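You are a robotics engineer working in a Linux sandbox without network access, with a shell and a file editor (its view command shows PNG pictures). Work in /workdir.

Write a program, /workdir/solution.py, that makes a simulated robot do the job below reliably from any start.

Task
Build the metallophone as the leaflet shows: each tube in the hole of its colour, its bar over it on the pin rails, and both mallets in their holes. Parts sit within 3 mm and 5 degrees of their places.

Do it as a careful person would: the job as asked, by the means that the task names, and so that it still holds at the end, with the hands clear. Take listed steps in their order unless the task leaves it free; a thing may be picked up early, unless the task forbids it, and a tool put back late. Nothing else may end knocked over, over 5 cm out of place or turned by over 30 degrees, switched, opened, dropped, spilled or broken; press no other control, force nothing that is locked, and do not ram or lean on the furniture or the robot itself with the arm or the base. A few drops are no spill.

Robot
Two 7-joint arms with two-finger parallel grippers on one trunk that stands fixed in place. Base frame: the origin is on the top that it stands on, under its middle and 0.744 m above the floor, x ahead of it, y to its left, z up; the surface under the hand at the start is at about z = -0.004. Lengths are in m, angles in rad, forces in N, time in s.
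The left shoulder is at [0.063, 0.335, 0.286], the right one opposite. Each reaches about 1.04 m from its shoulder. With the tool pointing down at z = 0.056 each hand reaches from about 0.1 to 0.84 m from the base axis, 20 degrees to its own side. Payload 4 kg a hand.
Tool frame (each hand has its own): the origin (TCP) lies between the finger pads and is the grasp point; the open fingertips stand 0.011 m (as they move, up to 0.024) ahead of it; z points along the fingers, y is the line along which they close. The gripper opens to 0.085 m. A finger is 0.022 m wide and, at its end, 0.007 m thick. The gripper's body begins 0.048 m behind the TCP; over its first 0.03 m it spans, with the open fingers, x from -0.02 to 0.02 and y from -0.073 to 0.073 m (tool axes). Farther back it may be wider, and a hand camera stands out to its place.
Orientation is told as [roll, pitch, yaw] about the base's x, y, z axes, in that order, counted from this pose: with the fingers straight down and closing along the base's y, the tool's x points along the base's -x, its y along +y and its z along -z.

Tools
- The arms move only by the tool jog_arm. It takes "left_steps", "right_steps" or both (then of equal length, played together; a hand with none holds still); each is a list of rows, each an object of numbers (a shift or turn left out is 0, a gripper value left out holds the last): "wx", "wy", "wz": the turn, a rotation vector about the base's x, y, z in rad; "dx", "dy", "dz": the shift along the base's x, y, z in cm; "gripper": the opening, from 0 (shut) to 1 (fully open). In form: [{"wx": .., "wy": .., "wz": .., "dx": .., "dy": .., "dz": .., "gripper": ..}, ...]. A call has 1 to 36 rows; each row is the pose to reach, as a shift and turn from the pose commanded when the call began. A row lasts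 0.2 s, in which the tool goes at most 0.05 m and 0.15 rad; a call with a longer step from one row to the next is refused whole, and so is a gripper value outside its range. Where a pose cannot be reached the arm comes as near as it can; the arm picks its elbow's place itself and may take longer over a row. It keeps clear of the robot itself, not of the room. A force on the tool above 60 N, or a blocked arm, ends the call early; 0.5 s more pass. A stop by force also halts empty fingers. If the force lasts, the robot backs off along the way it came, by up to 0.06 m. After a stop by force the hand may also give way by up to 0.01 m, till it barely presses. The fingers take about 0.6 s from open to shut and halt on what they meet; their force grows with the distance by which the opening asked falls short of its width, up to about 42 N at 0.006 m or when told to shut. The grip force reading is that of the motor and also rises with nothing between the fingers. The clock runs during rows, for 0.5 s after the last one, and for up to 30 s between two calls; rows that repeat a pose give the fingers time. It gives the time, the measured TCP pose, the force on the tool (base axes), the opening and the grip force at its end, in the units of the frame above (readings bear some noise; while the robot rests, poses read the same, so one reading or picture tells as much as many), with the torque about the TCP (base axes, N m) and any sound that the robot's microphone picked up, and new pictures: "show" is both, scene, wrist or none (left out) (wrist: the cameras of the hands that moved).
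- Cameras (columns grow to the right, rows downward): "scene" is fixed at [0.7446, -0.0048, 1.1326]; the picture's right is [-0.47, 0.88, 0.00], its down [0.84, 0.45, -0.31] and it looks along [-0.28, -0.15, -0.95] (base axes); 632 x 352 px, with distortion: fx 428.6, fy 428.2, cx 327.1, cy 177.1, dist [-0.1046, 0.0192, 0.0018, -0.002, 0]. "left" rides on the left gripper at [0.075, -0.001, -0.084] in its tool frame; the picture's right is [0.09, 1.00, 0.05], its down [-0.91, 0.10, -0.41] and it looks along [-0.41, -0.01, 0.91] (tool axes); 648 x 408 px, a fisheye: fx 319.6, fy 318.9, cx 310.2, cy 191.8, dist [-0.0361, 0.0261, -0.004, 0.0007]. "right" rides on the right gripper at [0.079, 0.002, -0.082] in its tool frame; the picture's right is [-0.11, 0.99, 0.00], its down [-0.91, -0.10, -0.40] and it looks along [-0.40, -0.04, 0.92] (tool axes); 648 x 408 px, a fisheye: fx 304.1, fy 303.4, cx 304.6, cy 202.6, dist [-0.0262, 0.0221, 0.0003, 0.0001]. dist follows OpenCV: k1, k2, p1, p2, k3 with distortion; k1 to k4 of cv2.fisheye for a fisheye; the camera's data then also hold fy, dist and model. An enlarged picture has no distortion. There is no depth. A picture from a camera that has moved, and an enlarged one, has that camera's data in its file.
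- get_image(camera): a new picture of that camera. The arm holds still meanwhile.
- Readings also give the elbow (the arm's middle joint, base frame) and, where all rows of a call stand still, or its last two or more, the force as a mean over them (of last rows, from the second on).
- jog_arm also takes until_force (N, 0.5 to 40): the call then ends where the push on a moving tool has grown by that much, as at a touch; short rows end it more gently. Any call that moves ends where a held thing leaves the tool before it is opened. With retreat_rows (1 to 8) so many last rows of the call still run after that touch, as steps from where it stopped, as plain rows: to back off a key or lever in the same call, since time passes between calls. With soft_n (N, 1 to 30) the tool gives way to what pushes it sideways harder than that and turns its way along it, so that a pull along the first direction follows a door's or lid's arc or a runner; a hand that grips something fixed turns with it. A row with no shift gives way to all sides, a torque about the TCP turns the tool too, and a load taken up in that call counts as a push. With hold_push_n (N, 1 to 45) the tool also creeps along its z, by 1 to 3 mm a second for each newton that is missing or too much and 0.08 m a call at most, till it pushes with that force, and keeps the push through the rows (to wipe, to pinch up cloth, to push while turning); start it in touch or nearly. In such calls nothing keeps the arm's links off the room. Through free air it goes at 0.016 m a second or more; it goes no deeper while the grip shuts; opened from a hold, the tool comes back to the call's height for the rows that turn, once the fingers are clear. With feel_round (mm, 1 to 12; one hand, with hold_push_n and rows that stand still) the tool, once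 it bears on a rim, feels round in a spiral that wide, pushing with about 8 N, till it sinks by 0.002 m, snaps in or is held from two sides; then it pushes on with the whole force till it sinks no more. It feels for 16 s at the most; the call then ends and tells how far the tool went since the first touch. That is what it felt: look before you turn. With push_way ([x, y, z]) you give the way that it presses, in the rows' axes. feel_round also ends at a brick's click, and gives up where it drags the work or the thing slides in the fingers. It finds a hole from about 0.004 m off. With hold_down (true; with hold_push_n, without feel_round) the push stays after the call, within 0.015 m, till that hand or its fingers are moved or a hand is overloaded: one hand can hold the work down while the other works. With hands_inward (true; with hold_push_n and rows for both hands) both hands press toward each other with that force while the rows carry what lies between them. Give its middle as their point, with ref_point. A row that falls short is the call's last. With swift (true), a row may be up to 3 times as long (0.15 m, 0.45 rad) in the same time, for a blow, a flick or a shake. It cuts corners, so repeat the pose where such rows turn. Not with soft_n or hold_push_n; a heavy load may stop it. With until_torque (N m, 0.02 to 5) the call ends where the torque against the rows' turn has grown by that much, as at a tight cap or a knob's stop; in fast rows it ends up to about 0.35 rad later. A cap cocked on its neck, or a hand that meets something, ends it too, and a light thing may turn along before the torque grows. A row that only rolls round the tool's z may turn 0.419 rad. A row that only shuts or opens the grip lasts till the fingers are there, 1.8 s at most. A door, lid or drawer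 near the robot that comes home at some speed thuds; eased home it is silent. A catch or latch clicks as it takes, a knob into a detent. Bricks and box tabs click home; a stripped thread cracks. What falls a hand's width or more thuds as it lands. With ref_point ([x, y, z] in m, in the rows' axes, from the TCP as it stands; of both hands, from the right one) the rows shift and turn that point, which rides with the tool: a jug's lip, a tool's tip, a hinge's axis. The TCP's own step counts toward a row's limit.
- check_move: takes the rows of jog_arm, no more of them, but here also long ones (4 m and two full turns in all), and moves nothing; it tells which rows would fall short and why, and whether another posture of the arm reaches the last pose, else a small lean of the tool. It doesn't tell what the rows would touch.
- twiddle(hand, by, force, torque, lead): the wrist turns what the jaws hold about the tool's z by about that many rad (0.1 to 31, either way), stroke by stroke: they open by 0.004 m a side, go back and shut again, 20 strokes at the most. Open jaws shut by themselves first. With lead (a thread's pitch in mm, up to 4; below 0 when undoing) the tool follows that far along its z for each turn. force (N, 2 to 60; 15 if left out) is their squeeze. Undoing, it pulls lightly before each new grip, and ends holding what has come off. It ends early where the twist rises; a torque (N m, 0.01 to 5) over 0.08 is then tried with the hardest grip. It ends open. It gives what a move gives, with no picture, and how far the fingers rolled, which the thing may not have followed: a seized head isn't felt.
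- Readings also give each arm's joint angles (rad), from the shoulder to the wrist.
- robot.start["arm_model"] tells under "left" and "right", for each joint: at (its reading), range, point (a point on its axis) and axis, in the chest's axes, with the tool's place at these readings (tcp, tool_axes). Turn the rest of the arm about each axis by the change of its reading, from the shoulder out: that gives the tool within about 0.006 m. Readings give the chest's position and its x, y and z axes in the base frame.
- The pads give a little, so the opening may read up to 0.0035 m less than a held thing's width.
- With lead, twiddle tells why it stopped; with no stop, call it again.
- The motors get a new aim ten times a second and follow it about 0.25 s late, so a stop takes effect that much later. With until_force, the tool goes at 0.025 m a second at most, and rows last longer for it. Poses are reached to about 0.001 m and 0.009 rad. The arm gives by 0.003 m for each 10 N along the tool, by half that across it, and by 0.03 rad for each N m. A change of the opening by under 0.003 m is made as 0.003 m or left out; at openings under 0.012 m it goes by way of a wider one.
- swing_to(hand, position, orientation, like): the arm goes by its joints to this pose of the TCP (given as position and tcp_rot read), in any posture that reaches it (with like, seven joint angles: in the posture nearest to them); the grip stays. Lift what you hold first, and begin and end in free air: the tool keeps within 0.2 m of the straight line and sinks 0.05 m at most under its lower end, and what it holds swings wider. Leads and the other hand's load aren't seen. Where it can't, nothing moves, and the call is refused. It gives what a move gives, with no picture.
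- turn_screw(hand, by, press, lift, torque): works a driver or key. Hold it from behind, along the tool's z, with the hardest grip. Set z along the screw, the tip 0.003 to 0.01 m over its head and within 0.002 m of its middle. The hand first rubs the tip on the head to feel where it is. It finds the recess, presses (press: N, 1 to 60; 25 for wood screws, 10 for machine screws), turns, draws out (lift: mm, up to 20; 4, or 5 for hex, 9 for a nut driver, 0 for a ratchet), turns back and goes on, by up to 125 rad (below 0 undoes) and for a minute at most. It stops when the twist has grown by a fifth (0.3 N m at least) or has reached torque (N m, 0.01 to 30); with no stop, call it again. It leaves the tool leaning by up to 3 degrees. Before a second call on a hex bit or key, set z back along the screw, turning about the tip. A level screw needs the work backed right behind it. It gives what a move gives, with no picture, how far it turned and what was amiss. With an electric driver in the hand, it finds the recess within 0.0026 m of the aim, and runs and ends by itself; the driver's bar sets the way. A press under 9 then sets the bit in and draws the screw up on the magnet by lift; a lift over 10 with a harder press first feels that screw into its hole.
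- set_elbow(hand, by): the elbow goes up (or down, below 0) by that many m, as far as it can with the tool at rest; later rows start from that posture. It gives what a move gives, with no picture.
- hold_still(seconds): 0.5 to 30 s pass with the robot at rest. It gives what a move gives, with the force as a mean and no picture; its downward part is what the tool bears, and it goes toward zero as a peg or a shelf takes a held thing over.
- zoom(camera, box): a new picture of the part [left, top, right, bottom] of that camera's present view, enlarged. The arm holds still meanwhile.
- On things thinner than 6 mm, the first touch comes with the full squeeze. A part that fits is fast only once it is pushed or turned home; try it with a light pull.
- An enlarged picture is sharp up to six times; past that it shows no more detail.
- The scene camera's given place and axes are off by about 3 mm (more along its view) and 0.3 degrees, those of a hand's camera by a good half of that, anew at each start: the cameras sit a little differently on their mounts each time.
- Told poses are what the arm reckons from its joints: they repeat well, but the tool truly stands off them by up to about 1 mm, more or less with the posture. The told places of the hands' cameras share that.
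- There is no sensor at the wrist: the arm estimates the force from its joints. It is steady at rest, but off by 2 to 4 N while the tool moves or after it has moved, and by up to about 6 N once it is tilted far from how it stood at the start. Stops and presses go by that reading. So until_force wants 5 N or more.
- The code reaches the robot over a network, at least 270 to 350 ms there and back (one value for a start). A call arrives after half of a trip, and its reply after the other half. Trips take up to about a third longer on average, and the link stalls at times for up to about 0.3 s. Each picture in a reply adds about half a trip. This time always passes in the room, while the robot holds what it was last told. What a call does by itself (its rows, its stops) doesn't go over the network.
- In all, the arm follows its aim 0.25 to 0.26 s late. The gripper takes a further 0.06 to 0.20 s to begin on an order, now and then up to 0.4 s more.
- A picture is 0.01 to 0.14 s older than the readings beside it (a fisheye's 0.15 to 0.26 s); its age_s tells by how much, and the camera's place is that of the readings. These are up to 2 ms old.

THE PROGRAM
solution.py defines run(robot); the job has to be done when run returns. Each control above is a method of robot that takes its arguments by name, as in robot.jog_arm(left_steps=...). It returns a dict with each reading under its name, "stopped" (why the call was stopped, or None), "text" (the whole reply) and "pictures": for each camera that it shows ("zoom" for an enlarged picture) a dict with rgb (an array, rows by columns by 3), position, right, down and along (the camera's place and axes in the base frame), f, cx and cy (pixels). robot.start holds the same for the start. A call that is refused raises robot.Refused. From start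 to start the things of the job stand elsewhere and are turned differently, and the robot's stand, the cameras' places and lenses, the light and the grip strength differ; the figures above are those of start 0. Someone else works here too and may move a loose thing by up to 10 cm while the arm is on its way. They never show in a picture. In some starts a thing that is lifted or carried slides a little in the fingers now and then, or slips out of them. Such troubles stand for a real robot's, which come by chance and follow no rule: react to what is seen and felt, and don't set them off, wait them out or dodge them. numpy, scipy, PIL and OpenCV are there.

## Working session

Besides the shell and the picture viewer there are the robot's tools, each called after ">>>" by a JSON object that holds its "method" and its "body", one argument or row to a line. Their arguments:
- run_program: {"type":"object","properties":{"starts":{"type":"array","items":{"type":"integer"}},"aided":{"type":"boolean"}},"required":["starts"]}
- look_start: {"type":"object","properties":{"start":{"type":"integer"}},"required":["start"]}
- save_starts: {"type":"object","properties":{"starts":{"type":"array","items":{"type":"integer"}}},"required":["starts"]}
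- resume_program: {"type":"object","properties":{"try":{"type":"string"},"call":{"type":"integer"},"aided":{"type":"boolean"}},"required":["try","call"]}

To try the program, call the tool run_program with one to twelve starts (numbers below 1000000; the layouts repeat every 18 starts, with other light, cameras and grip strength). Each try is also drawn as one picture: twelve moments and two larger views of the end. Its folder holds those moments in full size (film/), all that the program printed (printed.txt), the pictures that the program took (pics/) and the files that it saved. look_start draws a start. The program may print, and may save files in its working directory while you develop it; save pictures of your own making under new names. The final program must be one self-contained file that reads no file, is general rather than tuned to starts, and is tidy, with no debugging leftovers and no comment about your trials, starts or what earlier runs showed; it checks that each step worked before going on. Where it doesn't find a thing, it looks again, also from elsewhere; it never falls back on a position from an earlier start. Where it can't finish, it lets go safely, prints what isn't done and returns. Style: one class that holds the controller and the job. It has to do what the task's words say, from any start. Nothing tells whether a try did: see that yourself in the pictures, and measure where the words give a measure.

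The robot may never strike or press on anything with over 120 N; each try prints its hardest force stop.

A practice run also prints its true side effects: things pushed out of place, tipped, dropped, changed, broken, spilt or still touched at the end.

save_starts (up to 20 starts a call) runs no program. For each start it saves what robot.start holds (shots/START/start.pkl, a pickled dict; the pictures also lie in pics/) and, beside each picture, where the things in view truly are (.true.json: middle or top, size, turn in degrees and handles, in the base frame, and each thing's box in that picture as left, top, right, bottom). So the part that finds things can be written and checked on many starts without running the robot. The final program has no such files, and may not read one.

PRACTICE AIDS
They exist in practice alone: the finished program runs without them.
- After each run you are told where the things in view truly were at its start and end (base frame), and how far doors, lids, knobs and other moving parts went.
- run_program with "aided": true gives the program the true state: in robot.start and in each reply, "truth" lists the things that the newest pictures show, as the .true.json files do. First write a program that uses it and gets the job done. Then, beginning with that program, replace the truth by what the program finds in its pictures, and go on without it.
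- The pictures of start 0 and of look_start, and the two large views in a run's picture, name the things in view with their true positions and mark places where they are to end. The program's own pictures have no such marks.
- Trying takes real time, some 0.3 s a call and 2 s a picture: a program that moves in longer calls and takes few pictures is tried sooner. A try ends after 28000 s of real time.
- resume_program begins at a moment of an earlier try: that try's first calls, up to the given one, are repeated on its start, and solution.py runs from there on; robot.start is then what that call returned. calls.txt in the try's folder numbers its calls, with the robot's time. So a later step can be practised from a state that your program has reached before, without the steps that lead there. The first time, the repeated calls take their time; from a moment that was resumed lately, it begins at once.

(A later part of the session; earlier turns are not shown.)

```bash
cd /workdir; cat src/a_head.py src/b_geometry.py src/c_shapes.py; cat dev/rec.py
```

```text
"""Build the metallophone in the leaflet's order: tubes, pin rails, bars, mallets.

Every thing is a small model of convex solids. The same models serve to find it in pictures,
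to measure it to a fraction of a millimetre, and to keep the hands clear of it.
Lengths are in metres, angles in radians, and poses are 4 x 4 matrices.
"""
from functools import lru_cache
from heapq import heappop, heappush
from itertools import chain, islice, product
from types import SimpleNamespace as Record

import cv2
import numpy as np
from numpy.linalg import inv, norm
from scipy.ndimage import gaussian_filter1d
from scipy.optimize import least_squares, linear_sum_assignment
from scipy.spatial import ConvexHull
from scipy.spatial.transform import Rotation

HANDS = ("left", "right")
UP = np.array([0.0, 0.0, 1.0])
FINGERS_DOWN = np.diag([-1.0, 1.0, -1.0])
FULL_OPENING = 0.085
ROW_SHIFT, ROW_TURN, ROWS_A_CALL = 0.045, 0.14, 36
STRETCH = (0.262, 0.727)        # usable distances from shoulder to wrist
BEND = 2.0                      # usable bend of the wrist
STEEPEST_LEAN = 1.2             # of the tool from upright
BERTH = 0.39                    # distance that a travelling tool keeps from its shoulder
OVERHEAD = 0.36                 # a tool this high clears all that stands on the table
HOVER = 0.04                    # height over its grip from which a part is measured
TOUCH = 14.0                    # newtons at which a careful move stops
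GIVE = 0.0003                   # how far the arm gives way to each newton
EDGE_CONTRAST = 14.0            # grey levels of an edge that counts half
FAINT, SURE, CLEAR = 0.3, 0.45, 0.56        # evidence from which a sighting counts, is trusted, needs no second look
MOUNT_ERRORS = ([[0.005], [0.005]], [[0.002], [0.003]])     # shift and turn: fixed camera, hand's camera
LEVEL = np.diag([0.003, 0.003, 0.0005, 0.001, 0.001, 0.03])     # how a thing that rests level may be off
STEADY = np.diag([0.0015, 0.0015, 0.001, 0.002, 0.002, 0.005])
ASKEW = np.diag([0.003, 0.003, 0.003, 0.03, 0.03, 0.03])
IN_HAND = np.diag([0.003, 0.0015, 0.004, 0.02, 0.04, 0.02])
LENGTHWISE = np.diag([0, 0, 0.004, 0, 0, 0])
SCATTER = np.random.default_rng(0).normal(size=(2000, 6)) * (0.3 + abs(np.linspace(-2, 2, 2000)))[:, None]
LEADS = np.array([[0, 0], [0, 0], [13, 0], [-13, 0], [0, 10], [0, -10], [26, 0], [-26, 0]]) * 1e-4   # aim of each try
CONCESSIONS = np.array([[0, 0], [0, 2], [0, 4], [6, 3], [-6, 3]]) * 1e-3      # a grasp's shift aside and back
CELL = 0.002                    # grid on which things are searched for

# The kit at its nominal size, from the lowest note to the highest; its true size is measured.
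COLOURS = {"red": (160, 62, 56), "orange": (190, 105, 58), "yellow": (192, 155, 58), "green": (82, 125, 76),
           "teal": (75, 125, 128), "blue": (68, 83, 145), "purple": (115, 80, 140), "pink": (190, 122, 143)}
LETTERS = "CDEFGABC"
PARTS_A_STEP = (8, 2, 4, 4, 2)  # of the leaflet: tubes, rails, low bars, high bars, mallets
FELT, RUBBER = (105, 42, 45), (47, 43, 44)
TUBE_LENGTHS = 0.082 * 2 ** (-np.array([0, 2, 4, 5, 7, 9, 11, 12]) / 12)
HOLE_PITCH = 0.037
HOLES_X = (np.arange(8) - 3.5) * HOLE_PITCH
DOWELS = np.array([[-0.156, 0.0497], [0.156, 0.03265]])
PINS_Y = np.interp(HOLES_X, *DOWELS.T)
MALLET_HOLE = (0.1733, 0.06215)
FRAME_HEIGHT, FOOT_HEIGHT, DOWEL_HEIGHT, COLLAR_HEIGHT = 0.1004, 0.0138, 0.0139, 0.0102
RAIL_HEIGHT, FELT_HEIGHT, PIN_HEIGHT = 0.0165, 0.002, 0.0143
BAR_WIDTH, BAR_HEIGHT, RACK_HEIGHT = 0.028, 0.0061, 0.012
BACKGROUNDS = np.array([[0.13, 0.02, 0.025], [0.09, -0.02, 0.025], [0.06, 0.022, 0.025], [0.17, 0, 0]])   # plain spots
HEAD_RADII, SHAFT_LENGTH, SHAFT_TAPER, STAND_FLOOR = (0.0122, 0.0141), 0.19, 0.0035, 0.0057


# ---------------------------------------------------------------- poses and solids

def place(position=(0, 0, 0), turn=(0, 0, 0)):
    """A 4 x 4 pose from a position and a rotation vector."""
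    pose = np.eye(4)
    pose[:3, :3] = cv2.Rodrigues(np.array(turn, float))[0]
    pose[:3, 3] = position
    return pose


def carry(pose, points):
    return points @ pose[:3, :3].T + pose[:3, 3]


def nudge(pose, shift=(0, 0, 0), turn=(0, 0, 0)):
    """The pose shifted, and turned about its own origin, in the outer axes."""
    out = place(turn=turn) @ pose
    out[:3, 3] = pose[:3, 3] + shift
    return out


def gap(start, end):
    """The shift and the turn that nudge one pose into another."""
    return end[:3, 3] - start[:3, 3], Rotation.from_matrix(end[:3, :3] @ start[:3, :3].T).as_rotvec()


@lru_cache
def turns_about_z(count):
    return np.array([place(turn=UP * 2 * np.pi * index / count) for index in range(count)])


def unit(vectors):
    return vectors / (norm(vectors, axis=-1, keepdims=True) + 1e-12)


def bearing(vectors):
    return np.arctan2(vectors[..., 1], vectors[..., 0])


def side_of(hypotenuse, other_side):
    return np.sqrt(max(hypotenuse ** 2 - other_side ** 2, 0))


def lattice(*axes):
    return np.stack(np.meshgrid(*axes, indexing="ij"), -1).reshape(-1, len(axes)).astype(float)


def spread(reach, step):
    count = int(round(reach / step))
    return np.arange(-count, count + 1) * step


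def circle(radius, centre=(0, 0, 0), corners=32):
    angles = np.arange(corners) * 2 * np.pi / corners
    return np.c_[np.cos(angles), np.sin(angles), 0 * angles] * radius + centre


def rectangle(half_x, half_y, centre=(0, 0, 0)):
    return np.array([[1, 1, 0], [-1, 1, 0], [-1, -1, 0], [1, -1, 0]]) * [half_x, half_y, 0] + centre


def along_loop(loop, spacing):
    """Evenly spaced points on a closed polygon, and its direction at each."""
    sides = np.roll(loop, -1, 0) - loop
    ends = np.r_[0, np.cumsum(norm(sides, axis=1))]
    count = max(int(ends[-1] / spacing), 16)
    stations = (np.arange(count) + 0.37) * ends[-1] / count
    side = np.searchsorted(ends, stations, "right") - 1
    ways = unit(sides[side])
    return loop[side] + ways * (stations - ends[side])[:, None], ways


def solid(points):
    """The convex hull of some points."""
    planes = np.unique(ConvexHull(points).equations.round(7), axis=0)
    return Record(points=points, planes=planes, low=points.min(0), high=points.max(0))


def block(half_x, half_y, bottom, top, at=(0, 0)):
    return solid(np.vstack([rectangle(half_x, half_y, (*at, z)) for z in (bottom, top)]))


def lathe(profile, at=(0, 0), corners=32):
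    """An upright convex solid of revolution, from (radius, height) pairs."""
    return solid(np.vstack([circle(radius, (*at, z), corners) for radius, z in profile]))


def clearance(centres, radii, bodies, enough=0.03):
    """How far each sphere is from the bodies, which are (solids, pose) pairs."""
    radii = np.broadcast_to(radii, centres.shape[:-1])
    room = np.full(radii.shape, enough)
    for solids, pose in bodies:
        corners = carry(pose, np.vstack([one.points for one in solids]))
        outside = np.maximum(corners.min(0) - centres, centres - corners.max(0))
        near = outside.max(-1) < radii + enough
        local = carry(inv(pose), centres[near])
        for one in solids if len(local) else ():
            distance = (local @ one.planes[:, :3].T + one.planes[:, 3]).max(1)
            to_box = norm(local - local.clip(one.low, one.high), axis=1)
            distance = np.where(to_box > 0, np.maximum(distance, to_box), distance)
            room[near] = np.minimum(room[near], distance - radii[near])
    return room


def hidden(points, eye, bodies, skin=0.0):
    """Which points lie behind the bodies, grown by a skin, when seen from the eye."""
    behind = np.zeros(len(points), bool)
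    for solids, pose in bodies:
        start = carry(inv(pose), eye)
        rays = carry(inv(pose), points) - start
        ways = unit(rays)
        for one in solids:
            middle = (one.low + one.high) / 2 - start
            bound = norm(one.high - one.low) / 2 + abs(skin)
            near = np.flatnonzero((middle @ middle - (ways @ middle) ** 2 < bound ** 2) & ~behind)
            rate = rays[near] @ one.planes[:, :3].T + 1e-12
            meet = -(one.planes[:, :3] @ start + one.planes[:, 3] - skin) / rate
            enter = np.where(rate < 0, meet, 0).max(1, initial=0)
            behind[near] = enter < np.where(rate > 0, meet, 1).min(1, initial=1)
    return behind


def silhouette(one, eye):
    """The corners of a solid that make its outline for the eye."""
    normal = one.planes[np.argmax(one.planes @ np.r_[eye, 1]), :3]
    first = unit(np.cross(normal, np.eye(3)[np.argmin(abs(normal))]))
    rays = one.points - eye
    flat = rays @ np.c_[first, np.cross(normal, first)] / (rays @ normal)[:, None]
    flat = (flat - flat.mean(0)).astype(np.float32)
    return one.points[cv2.convexHull(flat, returnPoints=False)[:, 0]]


def thinned(path, shift, turn):
    """Drop poses from a path as far as the steps that remain stay this short."""
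    kept = [path[0]]
    for pose, after in zip(path[1:], path[2:]):
        if any(norm(change) >= most for change, most in zip(gap(kept[-1], after), (shift, turn))):
            kept.append(pose)
        elif unit(pose[:3, 3] - kept[-1][:3, 3]) @ (leg := after[:3, 3] - pose[:3, 3]) < 0.9 * norm(leg) - 0.001:
            kept.append(pose)
    return kept[1:] + [path[-1]]


def in_axes(pose, changes):
    """Rows of shifts and turns, given in the axes of a pose, in the outer axes."""
    return changes @ np.kron(np.eye(2), pose[:3, :3].T)


def cheapest_first(options, surcharge):
    """Yield (cost, option) pairs by rising cost; the slow surcharge is only worked out for those in question."""
    queue = sorted((cost, index, False) for index, (cost, _) in enumerate(options) if cost < np.inf)
    while queue:
        cost, index, complete = heappop(queue)
        if complete:
            yield cost, options[index][1]
        elif (cost := cost + surcharge(options[index][1])) < np.inf:
            heappush(queue, (cost, index, True))


def cheapest(ranked):
    return next((option for _, option in ranked), None)


def first_item(items):
    return items[0]


# ---------------------------------------------------------------- the things

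def make_shape(size, drawn, marks=(), undrawn=(), paint=(), tips=(), holds=(), level=0.0, entry=0.0):
    """A thing's model, scaled to its size.

    drawn: solids whose outline shows; marks: further visible loops; paint: points that bear its colour;
    level: height of the face that shows from above;
    tips: points that must meet the hole or the pins; entry: how far above its seat they first do.
    """
    drawn, undrawn = ([solid(one.points * size) for one in solids] for solids in (drawn, undrawn))
    return Record(drawn=drawn, solids=drawn + undrawn, marks=[loop * size for loop in marks],
                  paint=np.reshape(paint, (-1, 3)) * size, tips=np.reshape(tips, (-1, 3)) * size,
                  holds=[Record(**{**vars(one), "width": one.width * size, "at": one.at * size}) for one in holds],
                  level=level * size, entry=entry * size, drop=min(entry * size - 0.004, 0.012))


def hold(width, bite, at=(0, 0, 0), axis=1, pitch=0.8, spare=False, beside=slice(0)):
    """A place where the fingers may close along one of a shape's axes; their tips go past it by the bite.

    A spare hold only serves for a part that has fallen over; beside picks the solids that could be in its way.
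    """
    return Record(width=width, bite=bite, at=np.array(at, float), axis=axis, pitch=pitch, spare=spare, beside=beside)


def frame_shape(size):
    """Origin in the middle of the top face, x towards the high notes, y towards the back."""
    dowel = [(0.00383, 0), (0.00383, DOWEL_HEIGHT - 0.002), (0.0026, DOWEL_HEIGHT)]
    dowels = [lathe(dowel, (x, y * side), 16) for x, y in DOWELS for side in (1, -1)]
    rings = [circle(radius, (x, 0, 0)) for x in HOLES_X for radius in (0.0172, 0.0129)]
    holes = [circle(0.0041, (MALLET_HOLE[0], MALLET_HOLE[1] * side, 0)) for side in (1, -1)]
    leg, foot = (0.146, 0.007, 0.072, -0.012), (0.158, 0.023, 0.083, FOOT_HEIGHT - FRAME_HEIGHT)
    legs = [block(half_x, half_y, -FRAME_HEIGHT, top, (x * side, 0))
            for side in (1, -1) for x, half_x, half_y, top in (leg, foot)]
    return make_shape(size, [block(0.1853, 0.0777, -0.012, 0)] + dowels, rings + holes, legs,
                      paint=[circle(0.0152, (x, 0, 0)) for x in HOLES_X])


def tube_shape(size, note):
    """Origin in the middle of the collar."""
    top = COLLAR_HEIGHT / 2
    foot = top - TUBE_LENGTHS[note]
    collar = lathe([(0.0145, top), (0.015, top - 0.0005), (0.015, -top)])
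    pipe = lathe([(0.012, -top), (0.012, foot + 0.003), (0.0102, foot)])
    paint = [circle(0.0126, (0, 0, top), 24), circle(0.0151, corners=12),
             *(circle(0.0121, (0, 0, foot * share), 12) for share in (0.35, 0.6))]
    holds = [hold(0.03, 0.007), hold(0.024, 0.007, (0, 0, foot + 0.012), spare=True, beside=slice(1)),
             hold(top - foot, 0.007, (0, 0, (top + foot) / 2), axis=2, spare=True)]
    return make_shape(size, [collar, pipe], [circle(0.01072, (0, 0, top))], paint=np.vstack(paint),
                      tips=(0, 0, foot), holds=holds, level=top, entry=-top - foot)


def rail_shape(size):
    """Origin in the middle of the wood, x along it."""
    half, top = norm(DOWELS[1] - DOWELS[0]) / 2, RAIL_HEIGHT / 2
    felt = top + FELT_HEIGHT
    pin = [(0.0023, felt), (0.0023, felt + PIN_HEIGHT - 0.002), (0.0013, felt + PIN_HEIGHT)]
    solids = [block(half + 0.0118, 0.0078, -top, top), block(half - 0.0102, 0.0059, top, felt)]
    solids += [lathe(pin, (x * half / DOWELS[1, 0], 0), 12) for x in HOLES_X]
    holds = [hold(0.0156, 0.004, (x, 0, 0)) for x in spread(HOLE_PITCH, HOLE_PITCH)]
    holds += [hold(0.0046, 0.005, (x, 0, felt + PIN_HEIGHT), axis=0, pitch=0, spare=True, beside=slice(2))
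              for x in HOLES_X[3:5]]
    return make_shape(size, solids, [circle(0.00445, (x, 0, top)) for x in (-half, half)],
                      paint=lattice((HOLES_X[1:, None] - [0.014, 0.023]).ravel(), [-0.002, 0.002], [felt]),
                      tips=[(-half, 0, -top), (half, 0, -top)], holds=holds, level=top, entry=DOWEL_HEIGHT)


def bar_shape(size, note):
    """Origin in its middle, x along it towards the top of its letter."""
    hole, top = PINS_Y[note], BAR_HEIGHT / 2
    stations = np.outer([-1, 1], [0.014, hole / 2 + 0.004, hole - 0.008, hole + 0.01, hole * 1.6]).ravel()
    return make_shape(size, [block(hole / 0.554, BAR_WIDTH / 2, -top, top)],
                      [circle(0.0032, (x, 0, z)) for x in (-hole, hole) for z in (-top, top)],
                      paint=lattice(stations, [-0.008, 0, 0.008], [-top, top]),
                      tips=[(-hole, 0, -top), (hole, 0, -top)], level=top, entry=PIN_HEIGHT,
                      holds=[hold(BAR_WIDTH, 0.004, (x, 0, 0)) for x in spread(0.037, 0.037)])


def mallet_shape(size):
    """Origin in the middle of the head, with the shaft hanging down. The stub is its lower end."""
    head = lathe([np.multiply(HEAD_RADII, (np.sin(a), np.cos(a))) for a in np.linspace(0.15, 3, 12)], corners=20)
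    shaft, stub = (lathe([(0.0035, top), (0.0035, SHAFT_TAPER - SHAFT_LENGTH), (0.002, -SHAFT_LENGTH)], corners=16)
                   for top in (-HEAD_RADII[1], 0.015 - SHAFT_LENGTH))
    holds = [hold(2 * HEAD_RADII[0], 0.009)]
    holds += [hold(0.007, 0.006, (0, 0, -down), spare=True, beside=slice(1)) for down in (0.045, 0.14)]
    shape = make_shape(size, [head, shaft], paint=head.points[::9] / 2, tips=(0, 0, -SHAFT_LENGTH),
                       holds=holds, entry=FRAME_HEIGHT - FOOT_HEIGHT)
    shape.head = make_shape(size, [head], paint=head.points[::9] / 2)
    shape.stub = make_shape(size, [stub], undrawn=[head, shaft])
    shape.end, shape.radius = UP * (SHAFT_TAPER - SHAFT_LENGTH) * size, 0.0035 * size
    return shape


def leaflet_shape(size):
    """Origin on the table, under the middle of its lower edge; it leans back towards y."""
    slope = place((0, 0, 0.002), (np.pi / 3, 0, 0))
    board = solid(carry(slope, block(0.21, 0.1485, -0.003, 0, (0, 0.1485)).points))
    return make_shape(size, [board], undrawn=[solid(np.vstack([board.points, board.points * [1, 1, 0]]) * [0.8, 1, 1])])


def make_parts(size):
    """The loose parts in the leaflet's order.

    seats: where on the frame it may go; laid_out and rests: its pose over the table at first and after a fall;
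    skin: points that span it; core: points along its middle; unrest: how far off a first guess of its pose may be.
    """
    def part(name, shape, colour, seats, height, rests, letter=""):
        kind, corners = name.split()[-1], np.vstack([one.points for one in shape.solids])
        spans, is_round = np.c_[corners.min(0), corners.max(0)], kind in ("tube", "mallet")
        levers = np.array([norm(np.delete(corners, axis, 1), axis=1).max() for axis in range(3)])
        core = (np.linspace(0, 0.85 * shape.tips[0], 20) if is_round
                else np.outer(spread(0.9, 0.05), [spans[0, 1], 0, 0]))
        return Record(name=name, kind=kind, round=is_round, shape=shape, colour=colour, core=core,
                      skin=lattice(*(np.linspace(low, high, int((high - low) / 0.015) + 2) for low, high in spans)),
                      seats=[place(np.multiply(at, size), UP * yaw) for *at, yaw in seats],
                      laid_out=place(UP * height * size),
                      rests=[place(UP * z * size, (roll, 0, 0)) for z, roll in rests],
                      unrest=np.diag([0.005] * 3 + list(np.minimum(0.008 / levers, 0.2))), letter=letter,
                      pose=None, score=0.0, seated=False, seat=None,
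                      disturbed=False, last_seen=None, doubted=[], searches=0)

    slant = bearing(DOWELS[1] - DOWELS[0])
    on_dowels = [(0, DOWELS[:, 1].mean() * side, RAIL_HEIGHT / 2, slant * side) for side in (1, -1)]
    on_foot = SHAFT_LENGTH + FOOT_HEIGHT - FRAME_HEIGHT
    in_holes = [(MALLET_HOLE[0], MALLET_HOLE[1] * side, on_foot, 0) for side in (1, -1)]
    on_felt, in_stand = RAIL_HEIGHT + FELT_HEIGHT + BAR_HEIGHT / 2, SHAFT_LENGTH + STAND_FLOOR
    tubes, bars, rails, mallets = [], [], [], []
    for note, (name, colour) in enumerate(COLOURS.items()):
        height, slope = TUBE_LENGTHS[note] - COLLAR_HEIGHT / 2, 0.003 / (TUBE_LENGTHS[note] - 0.0135)
        tubes.append(part(f"{name} tube", tube_shape(size, note), colour, [(HOLES_X[note], 0, COLLAR_HEIGHT / 2, 0)],
                          height, [(height, 0), (COLLAR_HEIGHT / 2, np.pi), (0.015, np.pi / 2 - slope)]))
        bars.append(part(f"{name} bar", bar_shape(size, note), colour, [(HOLES_X[note], 0, on_felt, np.pi / 2)],
                         RACK_HEIGHT + BAR_HEIGHT / 2, [(BAR_HEIGHT / 2, 0)], LETTERS[note]))
    for name in ("first", "second"):
        rails.append(part(f"{name} rail", rail_shape(size), FELT, on_dowels,
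                          RAIL_HEIGHT / 2, [(RAIL_HEIGHT / 2, 0), (0.0078, np.pi / 2)]))
        mallets.append(part(f"{name} mallet", mallet_shape(size), RUBBER, in_holes,
                            in_stand, [(HEAD_RADII[0], np.pi / 2 - 0.045)]))
    return tubes + rails + bars + mallets


def finger_length(opening):
    """How far the fingertips stand ahead of the tool's origin; they swing on an arc."""
    return 0.0572 * np.sqrt(1 - (opening / 0.1144 - 0.092) ** 2) - 0.0324


@lru_cache
def gripper_spheres(opening):
    """Gripper, camera and wrist as rows of x, y, z and radius in the tool's frame."""
    half, tip = opening / 2, finger_length(opening)
    rows = [(x, half + 0.0036, tip - back, 0.0036)
            for x in np.linspace(-0.0074, 0.0074, 4) for back in np.arange(0.0036, 0.036, 0.005)]
    rows += [(0, half + 0.008, tip - back, 0.0065) for back in np.arange(0.012, 0.042, 0.007)]
    links = [(0.011, (half + 0.011, tip - 0.044), (0.013, -0.075)), (0.006, (0.062, tip - 0.096), (0.04, -0.085)),
             (0.006, (half + 0.028, tip - 0.05), (0.062, tip - 0.096))]
    rows += [(x * side, *at, 0.008) for x, *ends in links for side in (1, -1) for at in np.linspace(*ends, 5)]
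    rows += [(0, half + 0.018, tip - 0.047, 0.009), (0, 0.012, -0.062, 0.015), (0, 0.026, -0.082, 0.016),
             (-0.042, 0.004, -0.096, 0.016), (0.066, 0.011, -0.155, 0.016), (0.066, 0.032, -0.155, 0.016)]
    rows += [(x, -y, z, radius) for x, y, z, radius in rows]
    rows += [(*at, 0.012) for at in circle(0.027, (0, 0, -0.113), 10)]
    rows += [(0, 0, -back, 0.04) for back in np.arange(0.135, 0.3, 0.03)]
    return np.array(rows + [(0.082, 0, -0.1, 0.021), (0.055, 0, -0.118, 0.01)])


def hand_room(tools, opening, bodies, load=()):
    """The free room round the hand, and round some points that ride with it, at each pose."""
    tools = np.array(tools)
    spheres = np.vstack([gripper_spheres(opening), np.pad(np.reshape(load, (-1, 3)), ((0, 0), (0, 1)))])
    centres = spheres[:, :3] @ tools[:, :3, :3].transpose(0, 2, 1) + tools[:, None, :3, 3]
    return clearance(centres, spheres[:, 3], bodies).min(1)


def approaches(part, hold):
    """Tool poses that take a part by one of its holds, each with how far it is askew to the faces it grips."""
    along, upright = part.pose[:3, 2], abs(part.pose[2, 2]) > 0.95
    closings = np.outer([1, -1], part.pose[:3, hold.axis])
    if part.round and hold.axis != 2:
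        first = unit(np.cross(along, (1, 0, 0) if upright else UP))
        closings = circle(1, corners=24)[:, :2] @ [first, np.cross(along, first)]
    if hold.spare and abs(along[2]) > 0.7 or hold.width > FULL_OPENING - 0.004:
        return
    for closing in closings[abs(closings[:, 2]) < 0.6]:
        ahead = unit(np.cross(UP, closing))
        axes = place(carry(part.pose, hold.at))
        axes[:3, :3] = np.c_[ahead, closing, np.cross(ahead, closing)]
        for pitch, roll in product(spread(hold.pitch, 0.2), [0] if part.round or hold.spare else spread(0.45, 0.09)):
            corner = np.clip(pitch / 0.3, -1, 1) * (hold.bite - 0.011)
            yield (axes @ place(turn=(roll, 0, 0)) @ place(turn=(0, pitch, 0))
                   @ place((-corner, 0, hold.bite - finger_length(hold.width)))), abs(roll)


def grip_on(part, tool):
    """The tool's pose on a part once the fingers have closed. Their pads turn a rail nearly square."""
    across = max([*part.pose[:3, :2].T, *-part.pose[:3, :2].T], key=tool[:3, 1].dot)
    return inv(nudge(part.pose, turn=0.8 * np.cross(across, tool[:3, 1]) * (part.kind == "rail"))) @ tool


def tool_pose(position, angles):
    """The tool's pose from a position and roll, pitch and yaw as the robot tells them."""
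    pose = place(position)
    pose[:3, :3] = Rotation.from_euler("xyz", angles).as_matrix() @ FINGERS_DOWN
    return pose


def tool_angles(pose):
    return Rotation.from_matrix(pose[:3, :3] @ FINGERS_DOWN).as_euler("xyz")



# ---- development recorder
import pickle as _pickle, time as _time, traceback as _tb
np.set_printoptions(precision=4, suppress=True, linewidth=200)
_run = run
class _Rec:
    def __init__(s, robot):
        s.shown = []; s._r = robot; s.start = robot.start; s.Refused = robot.Refused; s.log = [('start', {}, s._strip(robot.start), 0)]
    def _strip(s, r):
        r = dict(r); r['pictures'] = {c: {k: v for k, v in p.items() if k != 'rgb'} for c, p in r.get('pictures', {}).items()}
        return r
    def __getattr__(s, name):
        def call(**kw):
            t = _time.time()
            try: r = getattr(s._r, name)(**kw)
            except s.Refused as e:
                s.log.append((name, kw, str(e), 0)); print('  !! refused', len(s.log)-1, name, e); raise
            s.log.append((name, kw, s._strip(r), _time.time() - t))
            if r['stopped']: print('  !! stopped', len(s.log)-1, r['stopped'][:150])
            for line in r['text'].split('\n'):
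                if name != 'check_move' and ('reach' in line or 'sound' in line or 'heard' in line): print('  !!', len(s.log)-1, line[:200])
            return r
        return call
def run(robot):
    rec = _Rec(robot); t = _time.time(); c = _time.process_time()
    try: _run(rec)
    except Exception: print('CRASH', _tb.format_exc())
    finally:
        _pickle.dump(rec.log, open('log.pkl', 'wb')); _pickle.dump(rec.shown, open('shown.pkl', 'wb'))
        print('real %.0f cpu %.0f calls %d' % (_time.time() - t, _time.process_time() - c, len(rec.log)))
        print(' ' * 2500)
def _note(self, what, score, change):
    print('   %s %.2f %s %s' % (what, score, (change[0] * 1000).round(1).tolist(), (change[1] * 1000).round().astype(int).tolist()))
def _show(self, view, label):
    things = {p.name: (p.pose, p.seated) for p in self.parts}
    self.robot.shown.append((view.call, label, view.camera, view.pose, np.packbits(view.mask), self.size, self.frame.pose, things, self.held.part.name if self.held else None))
MetallophoneBuilder.note, MetallophoneBuilder.show = _note, _show
def _keep(self, label, views):
    state = {k: v for k, v in vars(self).items() if k not in ('robot', 'cameras', 'readings')}
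    cams = {n: (c.error, c.balance) for n, c in self.cameras.items()}
    vs = [(v.call, v.camera, v.pose, np.packbits(v.mask), v.balance) for v in views]
    _pickle.dump((label, state, cams, vs), open('keep_%04d_%s.pkl' % (len(self.robot.log), label.split()[0]), 'wb'))
MetallophoneBuilder.keep = _keep
```

```bash
cd /workdir; cat src/d_vision.py src/e_search.py
```

```text
# ---------------------------------------------------------------- pictures

def make_view(picture, camera):
    """A picture with its lens and its pose; mask is false where it shows nothing of the room."""
    pose = place(picture["position"])
    axes = np.c_[picture["right"], picture["down"], picture["along"]]
    pose[:3, :3] = Rotation.from_matrix(axes).as_matrix()
    rgb = np.asarray(picture["rgb"], np.float32)
    void = cv2.morphologyEx((rgb.max(2) < 1).astype(np.uint8), cv2.MORPH_OPEN, np.ones((5, 5)))
    labels = cv2.connectedComponents(np.pad(void, 1, constant_values=1))[1]
    mask = cv2.erode((labels != labels[0, 0]).astype(np.uint8), np.ones((11, 11)))[1:-1, 1:-1].copy()
    gain = 110 / max(float(np.percentile(rgb.mean(2), 75)), 25)
    return Record(camera=camera, rgb=rgb * gain, gain=gain, mask=mask,
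                  told=pose, pose=pose, fisheye=picture.get("model") == "fisheye",
                  focal=np.array([picture["f"], picture.get("fy", picture["f"])]),
                  middle=np.array([picture["cx"], picture["cy"]]) - 0.5,
                  dist=np.r_[picture.get("dist", []), np.zeros(5)], fields={})


def project(view, points):
    """Pixel places of points; those far outside the lens's field get a place off the picture."""
    x, y, z = np.moveaxis((points - view.pose[:3, 3]) @ view.pose[:3, :3], -1, 0)
    k, off_axis = view.dist, np.hypot(x, y) + 1e-9
    if view.fisheye:
        angle = np.arctan2(off_axis, z)
        square, valid = angle * angle, angle < 1.25
        gain = angle * (1 + square * (k[0] + square * (k[1] + square * (k[2] + square * k[3])))) / off_axis
        u, v = x * gain, y * gain
    else:
        valid = z > 0.7 * off_axis
        x, y = x / np.where(valid, z, 1), y / np.where(valid, z, 1)
        square = x * x + y * y
        gain = 1 + square * (k[0] + square * (k[1] + square * k[4]))
        u = x * gain + 2 * k[2] * x * y + k[3] * (square + 2 * x * x)
        v = y * gain + 2 * k[3] * x * y + k[2] * (square + 2 * y * y)
    return np.where(valid[..., None], np.stack([u, v], -1) * view.focal + view.middle, -999.0)


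def sample(image, pixels, how=cv2.INTER_LINEAR):
    """The image at the given places; zero outside of it."""
    flat = pixels.reshape(-1, 2).astype(np.float32)
    rows = np.pad(flat, ((0, 1024 - len(flat) % 1024), (0, 0))).reshape(-1, 1024, 2)
    values = cv2.remap(image, rows, None, how).reshape(-1, *image.shape[2:])
    return values[:len(flat)].reshape(pixels.shape[:-1] + image.shape[2:])


def in_sight(view, points):
    return sample(view.mask, project(view, points), cv2.INTER_NEAREST) > 0


def edge_field(rgb, blur):
    """Edge directions as vectors of the doubled angle; their length nears 1 at a clear edge."""
    smooth = cv2.GaussianBlur(rgb, (0, 0), blur) * (2.5 * np.hypot(blur, 0.8))
    across, down = (cv2.Scharr(smooth, -1, *order, scale=1 / 32) for order in ((1, 0), (0, 1)))
    xx, yy, xy = (np.einsum("ijk,ijk->ij", a, b) for a, b in ((across, across), (down, down), (across, down)))
    return np.dstack([xx - yy, 2 * xy]) / (xx + yy + EDGE_CONTRAST ** 2)[..., None]


def field_of(view, blur):
    blur = 2 ** (round(2 * np.log2(max(blur, 0.7))) / 2)
    if blur not in view.fields:
        view.fields[blur] = edge_field(view.rgb, blur).astype(np.float32)
    return view.fields[blur]


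def doubled(ways):
    """What edge_field holds on edges that run along these unit vectors."""
    return np.stack([ways[..., 1] ** 2 - ways[..., 0] ** 2, -2 * ways[..., 0] * ways[..., 1]], -1)


def outline(view, shape, pose, others, spacing):
    """Points of a shape's edges that the view should show, and their directions, in its own frame."""
    eye = view.pose[:3, 3]
    loops = [silhouette(one, carry(inv(pose), eye)) for one in shape.drawn] + shape.marks
    points, ways = map(np.vstack, zip(*(along_loop(loop, spacing) for loop in loops)))
    keep = np.flatnonzero(in_sight(view, carry(pose, points)))
    keep = keep[~hidden(carry(pose, points[keep]), eye, [(shape.solids, pose)], -0.00005)]
    keep = keep[~hidden(carry(pose, points[keep]), eye, others, 0.0007)]
    return points[keep], ways[keep]


def edge_support(view, points, ways, poses, slack):
    """How well an edge shows at each of a shape's points (-1 to 1), give or take the slack, for some like poses."""
    field = field_of(view, slack * view.focal[0] / norm(poses[0, :3, 3] - view.pose[:3, 3]))
    here, ahead = (project(view, at @ poses[:, :3, :3].transpose(0, 2, 1) + poses[:, None, :3, 3])
                   for at in (points, points + 1e-4 * ways))
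    return (sample(field, here) * doubled(unit(ahead - here))).sum(-1)


def agreement(views, shape, poses, others=(), slack=0.0, spacing=0.002):
    """For each of some like poses, how well the shape's edges show (0 to 1)."""
    total, count = np.zeros(len(poses)), 0
    for view in views:
        points, ways = outline(view, shape, poses[len(poses) // 2], others, spacing)
        if len(points) >= 8:
            total += np.concatenate([edge_support(view, points, ways, some, slack).sum(1)
                                     for some in np.array_split(poses, len(poses) // 500 + 1)])
            count += len(points)
    return total / max(count, 16)


def completeness(views, shape, pose, axis, others):
    """Like agreement, but low unless the edges along, aslant and across one of the shape's axes all show."""
    totals, counts = np.zeros(3), np.zeros(3)
    for view in views:
        points, ways = outline(view, shape, pose, others, 0.002)
        if len(points) >= 8:
            groups, trust = np.digitize(abs(ways[:, axis]), [0.2, 0.95]), sharpness(view, pose)
            totals += trust * np.bincount(groups, edge_support(view, points, ways, pose[None], 0.0004)[0], 3)
            counts += trust * np.bincount(groups, minlength=3)
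    overall = totals.sum() / max(counts.sum(), 16)
    return np.cbrt(((totals + 3 * overall) / (counts + 3)).clip(0).prod())


def sharpness(view, pose):
    """From 1 where a picture shows fine detail down to 0 where it is too coarse to count."""
    return 1 / (1 + (norm(pose[:3, 3] - view.pose[:3, 3]) / view.focal[0] / 0.0015) ** 4)


def nearest_edges(view, points, ways, reach):
    """Search across each expected edge. Gives the pixel found, the normal, metres a pixel and a weight."""
    pixels = project(view, points)
    runs = unit(project(view, points + 1e-4 * ways) - pixels)
    normals = runs[:, ::-1] * [1, -1]
    size = norm(points - view.pose[:3, 3], axis=1) / view.focal[0]
    span = np.maximum(reach / size, 1.5)
    steps = spread(span.max() + 3, 0.5)
    lines = pixels[:, None] + steps[:, None] * normals[:, None]
    profile = sum(sample(view.rgb, lines + side * runs[:, None]) for side in (-1.2, 0, 1.2)) / 3
    slope = 7 * norm(gaussian_filter1d(profile, 1.8, axis=1, order=1, mode="nearest"), axis=2)
    slope *= sample(view.mask, lines, cv2.INTER_NEAREST)
    before, here, after = slope[:, :-2], slope[:, 1:-1], slope[:, 2:]
    offset = abs(steps[1:-1]) / span[:, None]
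    merit = here / np.hypot(here, 4 * EDGE_CONTRAST) * (1 - 0.5 * offset ** 2)
    merit *= (here >= before) & (here > after) & (before * after > 0) & (offset <= 1)
    best = np.arange(len(points)), merit.argmax(1)
    fine = 0.25 * (after - before)[best] / ((2 * here - before - after)[best] + 1e-6)
    found = pixels + (steps[1:-1][best[1]] + fine.clip(-0.5, 0.5))[:, None] * normals
    weight = here[best] ** 2 / (here[best] ** 2 + EDGE_CONTRAST ** 2) * (merit[best] > 0)
    return found, normals, size, weight


def fit(views, shape, pose, freedom, others=(), reach=0.002, spacing=0.001):
    """Pull a shape onto the edges in the pictures.

    Each row of freedom is a shift and a turn by which the pose may well be wrong.
    """
    def posed(amounts):
        change = amounts @ freedom
        return nudge(pose, change[:3], change[3:])

    def misses(amounts):
        trial = posed(amounts)
        return np.concatenate([((project(view, carry(trial, points)) - found) * normals).sum(1)
                               for view, points, found, normals, _, _ in matches])

    amounts = np.zeros(len(freedom))
    for share in (1, 0.7, 0.45, 0.3, 0.2):
        matches, now = [], posed(amounts)
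        for view in views:
            points, ways = outline(view, shape, now, others, spacing)
            if len(points) >= 8:
                edges = nearest_edges(view, carry(now, points), ways @ now[:3, :3].T, reach * share)
                matches.append((view, points, *edges))
        if not matches:
            break
        sizes, weights = (np.concatenate([match[at] for match in matches]) for at in (4, 5))
        usual = np.maximum(0.35 * reach * share / sizes, 0.5)
        for _ in range(4):
            miss = misses(amounts)
            slopes = np.stack([misses(amounts + 0.01 * step) - miss for step in np.eye(len(amounts))], 1) / 0.01
            pull = slopes.T * weights / (usual ** 2 + miss ** 2) * min(1, 25 / len(miss))
            amounts -= np.linalg.solve(pull @ slopes + np.eye(len(amounts)), pull @ miss + amounts)
    return posed(amounts)


def mask_out(view, spheres):
    rays = unit(spheres[:, :3] - view.pose[:3, 3])
    first = unit(np.cross(rays, view.pose[:3, 0]))
    discs = circle(1, corners=12)[:, :2] @ np.stack([first, np.cross(rays, first)], 1)
    for rim in project(view, spheres[:, None, :3] + discs * spheres[:, None, 3:]):
        if rim.min() > -999:
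            cv2.fillConvexPoly(view.mask, rim.round().astype(np.int32), 0)


def plan_view(view, cells, others):
    """The picture laid onto a level grid of points, and how much it can be trusted at each."""
    eye, pixels = view.pose[:3, 3], project(view, cells)
    drop = eye[2] - cells[0, 0, 2]
    coarseness = ((cells - eye) ** 2).sum(-1) / (view.focal[0] * drop)
    seen = sample(view.mask, pixels, cv2.INTER_NEAREST)
    steps = np.array([cells[0, 1] - cells[0, 0], cells[1, 0] - cells[0, 0]])
    for solids, pose in others:
        for one in solids:
            rays = carry(pose, one.points) - eye
            if rays[:, 2].max() > -drop - 0.002:
                shadow = (eye - rays * drop / rays[:, 2:].clip(-drop, -0.02) - cells[0, 0]) @ steps.T / CELL ** 2
                cv2.fillConvexPoly(seen, cv2.convexHull(shadow.astype(np.int32)), 0)
    smooth = cv2.GaussianBlur(view.rgb, (0, 0), max(0.4 * CELL * view.focal[0] / drop, 0.3))
    trust = cv2.erode(seen, np.ones((3, 3))) / (1 + (coarseness / 0.0025) ** 4)
    return sample(smooth, pixels), trust.astype(np.float32)


def paint_shows(shape, eye):
    """Which painted points an eye in the shape's frame sees. Those deep inside tell of a colour on all sides."""
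    inside = [(shape.paint @ one.planes[:, :3].T + one.planes[:, 3]).max(1) < -0.004 for one in shape.solids]
    return np.any([~hidden(shape.paint, eye, [(shape.solids, np.eye(4))], -0.0002), *inside], 0)


def footprint(shape, rest):
    """Edge points, their directions and painted points of a resting shape, seen from above."""
    eye = carry(inv(rest), 10 * UP)
    loops = [silhouette(one, eye) for one in shape.drawn] + shape.marks
    points, ways = map(np.vstack, zip(*(along_loop(loop, CELL) for loop in loops)))
    shown = ~hidden(points, eye, [(shape.solids, np.eye(4))], -0.00005)
    return carry(rest, points[shown]), ways[shown] @ rest[:3, :3].T, carry(rest, shape.paint[paint_shows(shape, eye)])


def search(views, shape, area, heights, colour=None, rest=np.eye(4), yaws=(0,), others=(), count=3):
    """Slide a resting shape over an area, which is a pose and two half lengths.

    Gives the best (score, pose) pairs; the shape's origin lies at one of the heights.
    """
    ground, half_x, half_y = area
    xs, ys = spread(half_x, CELL), spread(half_y, CELL)
    cells = carry(ground, lattice(xs, ys, [0])).reshape(len(xs), len(ys), 3).transpose(1, 0, 2).copy()
    points, ways, paint = footprint(shape, rest)
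    radius = int(norm(points[:, :2], axis=1).max() / CELL) + 2
    found = []
    for height in heights:
        cells[..., 2] = height + max(shape.level * rest[2, 2], *shape.tips[:, 2] * rest[2, 2], 0)
        evidence, weight = np.zeros(cells.shape, np.float32), 0.15
        for view in views:
            rgb, trust = plan_view(view, cells, others)
            evidence[..., :2] += edge_field(rgb, 0.7) * trust[..., None]
            if colour is not None:
                evidence[..., 2] += likeness(rgb * view.balance, colour) * trust
            weight += trust
        evidence = np.pad(evidence / weight[..., None], ((radius, radius), (radius, radius), (0, 0)))
        best, best_yaw = np.full(cells.shape[:2], -9, np.float32), np.zeros(cells.shape[:2])
        for yaw in yaws:
            turn = place(turn=(0, 0, yaw))[:2, :3].T
            stamp = np.zeros((2 * radius + 1, 2 * radius + 1, 3), np.float32)
            column, row = (points @ turn / CELL + radius).round().astype(int).T
            np.add.at(stamp[..., :2], (row, column), doubled(unit(ways @ turn)) / len(points))
            column, row = (paint @ turn / CELL + radius).round().astype(int).T
            np.add.at(stamp[..., 2], (row, column), 1 / max(len(paint), 1))
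            score = cv2.matchTemplate(evidence, stamp, cv2.TM_CCORR)
            best_yaw[score > best] = yaw
            best = np.maximum(best, score)
        for _ in range(count):
            _, score, _, (column, row) = cv2.minMaxLoc(best)
            pose = ground @ place(turn=(0, 0, best_yaw[row, column])) @ rest
            pose[:3, 3] = (*cells[row, column, :2], height)
            found.append((score, pose))
            body = points @ place(turn=(0, 0, best_yaw[row, column]))[:2, :3].T / CELL + (column, row)
            body = (body[:, None] + lattice([-2, 3], [-2, 3])).reshape(-1, 2)
            cv2.fillConvexPoly(best, cv2.convexHull(body.astype(np.int32)), -9)
    return sorted(found, key=lambda pair: -pair[0])[:count]


def tint(rgb):
    """Hue and saturation as a complex number."""
    red, green, blue = np.moveaxis(np.asarray(rgb, np.float32), -1, 0)
    return (red - (green + blue) / 2 + 0.866j * (green - blue)) / ((red + green + blue) / 3 + 15)


def likeness(rgb, colour):
    """How much like a colour these are, from 0 to 1. Shade and glare count far less than hue."""
    wanted = tint(colour)
    off = (tint(rgb) - wanted) * np.exp(-1j * np.angle(wanted))
    shade = np.log((np.mean(rgb, -1) + 15) / (np.mean(colour) + 15))
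    return 1 / (1 + (off.real / (0.12 + 0.3 * abs(wanted))) ** 2 + (off.imag / 0.17) ** 2 + (shade / 0.8) ** 2)


def colours_at(view, shape, pose, others=()):
    """The colours at a shape's painted points; not a number where they are hidden."""
    points, eye = carry(pose, shape.paint), view.pose[:3, 3]
    seen = in_sight(view, points) & paint_shows(shape, carry(inv(pose), eye)) & ~hidden(points, eye, others)
    return np.where(seen[:, None], sample(view.rgb, project(view, points)) * view.balance, np.nan)


def letter_match(view, part, pose):
    """How well a bar's middle looks like its letter, standing upright (-1 to 1)."""
    canvas = cv2.putText(np.zeros((120, 120), np.uint8), part.letter, (20, 100), cv2.FONT_HERSHEY_SIMPLEX, 3, 255, 13)
    left, top, width, height = cv2.boundingRect(canvas)
    letter = cv2.resize(canvas[top:top + height, left:left + width], (25, 29), interpolation=cv2.INTER_AREA)
    grid = lattice(-spread(0.25, 0.018), -spread(0.216, 0.018), [0]) * part.shape.holds[0].width + UP * part.shape.level
    points = carry(pose, grid)
    if not in_sight(view, points).all():
        return 0.0
    whiteness = sample(view.rgb, project(view, points)).min(1)
    return unit(whiteness - whiteness.mean()) @ unit(letter.ravel() - letter.mean())


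def letter_upright(views, part, pose):
    """A bar's pose or that pose turned round, whichever shows its letter upright."""
    ways = (pose, pose @ place(turn=UP * np.pi))
    return max(ways, key=lambda way: sum(letter_match(view, part, way) for view in views if part.letter))


def shaft_end_scores(view, shape, poses, axis):
    """For poses of a held mallet, 0.001 rad apart about an axis, how well the hand's picture shows its end.

    There an edge runs across the shaft, whose sides show before that place but not beyond.
    """
    pose, span = poses[len(poses) // 2], 35
    rim = np.array([np.cross(pose[:3, 2], axis), axis]) @ pose[:3, :3]
    arc = np.linspace(-np.pi / 2, np.pi / 2, 13)
    points, ways = (np.c_[np.cos(at), np.sin(at)] @ rim for at in (arc, arc + np.pi / 2))
    edges = edge_support(view, shape.end + points * shape.radius, ways, np.array(poses), 0.00016)
    across, sides = edges[:, 3:-3].mean(1), np.convolve(edges[:, [0, -1]].mean(1), np.ones(span) / span)
    return across + (sides - 0.7 * np.roll(sides, -span - 15).clip(0))[:len(poses)]


def heightened(view):
    """The view with its contrast raised, so that faint edges count in full."""
    return Record(**{**vars(view), "rgb": view.rgb * 3, "fields": {}})


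def best_of(views, shape, pose, changes, others=(), slack=0.0, spacing=0.004):
    """The score and pose of that change (a shift and a turn) which suits the pictures best."""
    poses = [nudge(pose, change[:3], change[3:]) for change in changes]
    scores = agreement(views, shape, poses, others, slack, spacing)
    return scores.max(), poses[scores.argmax()]


def explore(views, shape, expected, freedom, others=(), enough=0.8):
    """Like fit, but it starts from many poses, so that it doesn't settle on the wrong edges. Gives score and pose."""
    def merit(pose):
        unlikeliness = norm(np.concatenate(gap(expected, pose)) @ np.linalg.pinv(freedom))
        return agreement(views, shape, [pose], others, 0.0002, 0.005)[0] - 0.012 * unlikeliness

    best = fit(views, shape, expected, freedom, others, 0.002, 0.003)
    for share, slack in ((1, 0.3 * abs(freedom[:, :3]).max()), (0.5, 0.0008), (0.4, 0.0006)):
        if merit(best) < enough:
            poses = [nudge(best, change[:3], change[3:]) for change in share * SCATTER @ freedom]
            likeliest = np.argsort(-agreement(views, shape, poses, others, slack, 0.008))[:2 + 6 // len(views)]
            fitted = [fit(views, shape, poses[at], freedom, others, 0.0015, 0.003) for at in likeliest]
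            best = max(best, *fitted, key=merit)
    best = fit(views, shape, best, freedom, others, 0.001)
    return merit(best), best


def follow_shaft(views, shape, head, others):
    """The pose of a fallen mallet whose head has been found. Its shaft may point anywhere, and lean on something."""
    turns = np.pad(lattice(spread(0.6, 0.04), spread(0.26, 0.02), [0]), ((0, 0), (3, 0)))
    level = [place(head, UP * yaw) @ place(turn=(np.pi / 2, 0, 0)) for yaw in np.arange(12) * np.pi / 6]
    found = [best_of(views, shape, pose, in_axes(pose, turns), others, 0.0015, 0.008) for pose in level]
    return max(found, key=first_item)[1]


def lean_in(views, shape, pose, slide):
    """The pose of a held mallet, which may have slid so far. It and the views' poses are in the tool's frame."""
    along = pose[:3, 2]
    across = unit(np.cross(along, carry(pose, shape.tips[0]) - views[0].pose[:3, 3]))
    sway, nod = np.r_[0, 0, 0, np.cross(across, along)], np.r_[0, 0, 0, across]
    for changes in (np.outer(spread(slide, 0.0005), np.r_[along, 0, 0, 0]), np.outer(spread(0.1, 0.001), sway)):
        _, pose = best_of(views, shape, pose, changes, slack=0.0005, spacing=0.005)
    views, angles = [heightened(view) for view in views], spread(0.25, 0.001)
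    poses = [nudge(pose, turn=across * angle) for angle in angles]
    scores = np.mean([shaft_end_scores(view, shape, poses, across) for view in views], 0) - abs(angles)
    print('   lean', views[0].camera, scores.argmax() - 250, scores.max().round(2), scores[abs(angles - angles[scores.argmax()]) > 0.03].max().round(2), [int((shaft_end_scores(v, shape, poses, across) - abs(angles)).argmax() - 250) for v in views])#DEV
    return fit(views, shape.stub, poses[scores.argmax()], 0.01 * np.array([sway, nod]), (), 0.0008, 0.0005)


def slides(reach, step, yaw=0.0, yaw_step=1.0, rise=0.0):
    """Changes of a thing that stays level."""
    return lattice(spread(reach, step), spread(reach, step), spread(rise, 2 * step), [0], [0], spread(yaw, yaw_step))
```

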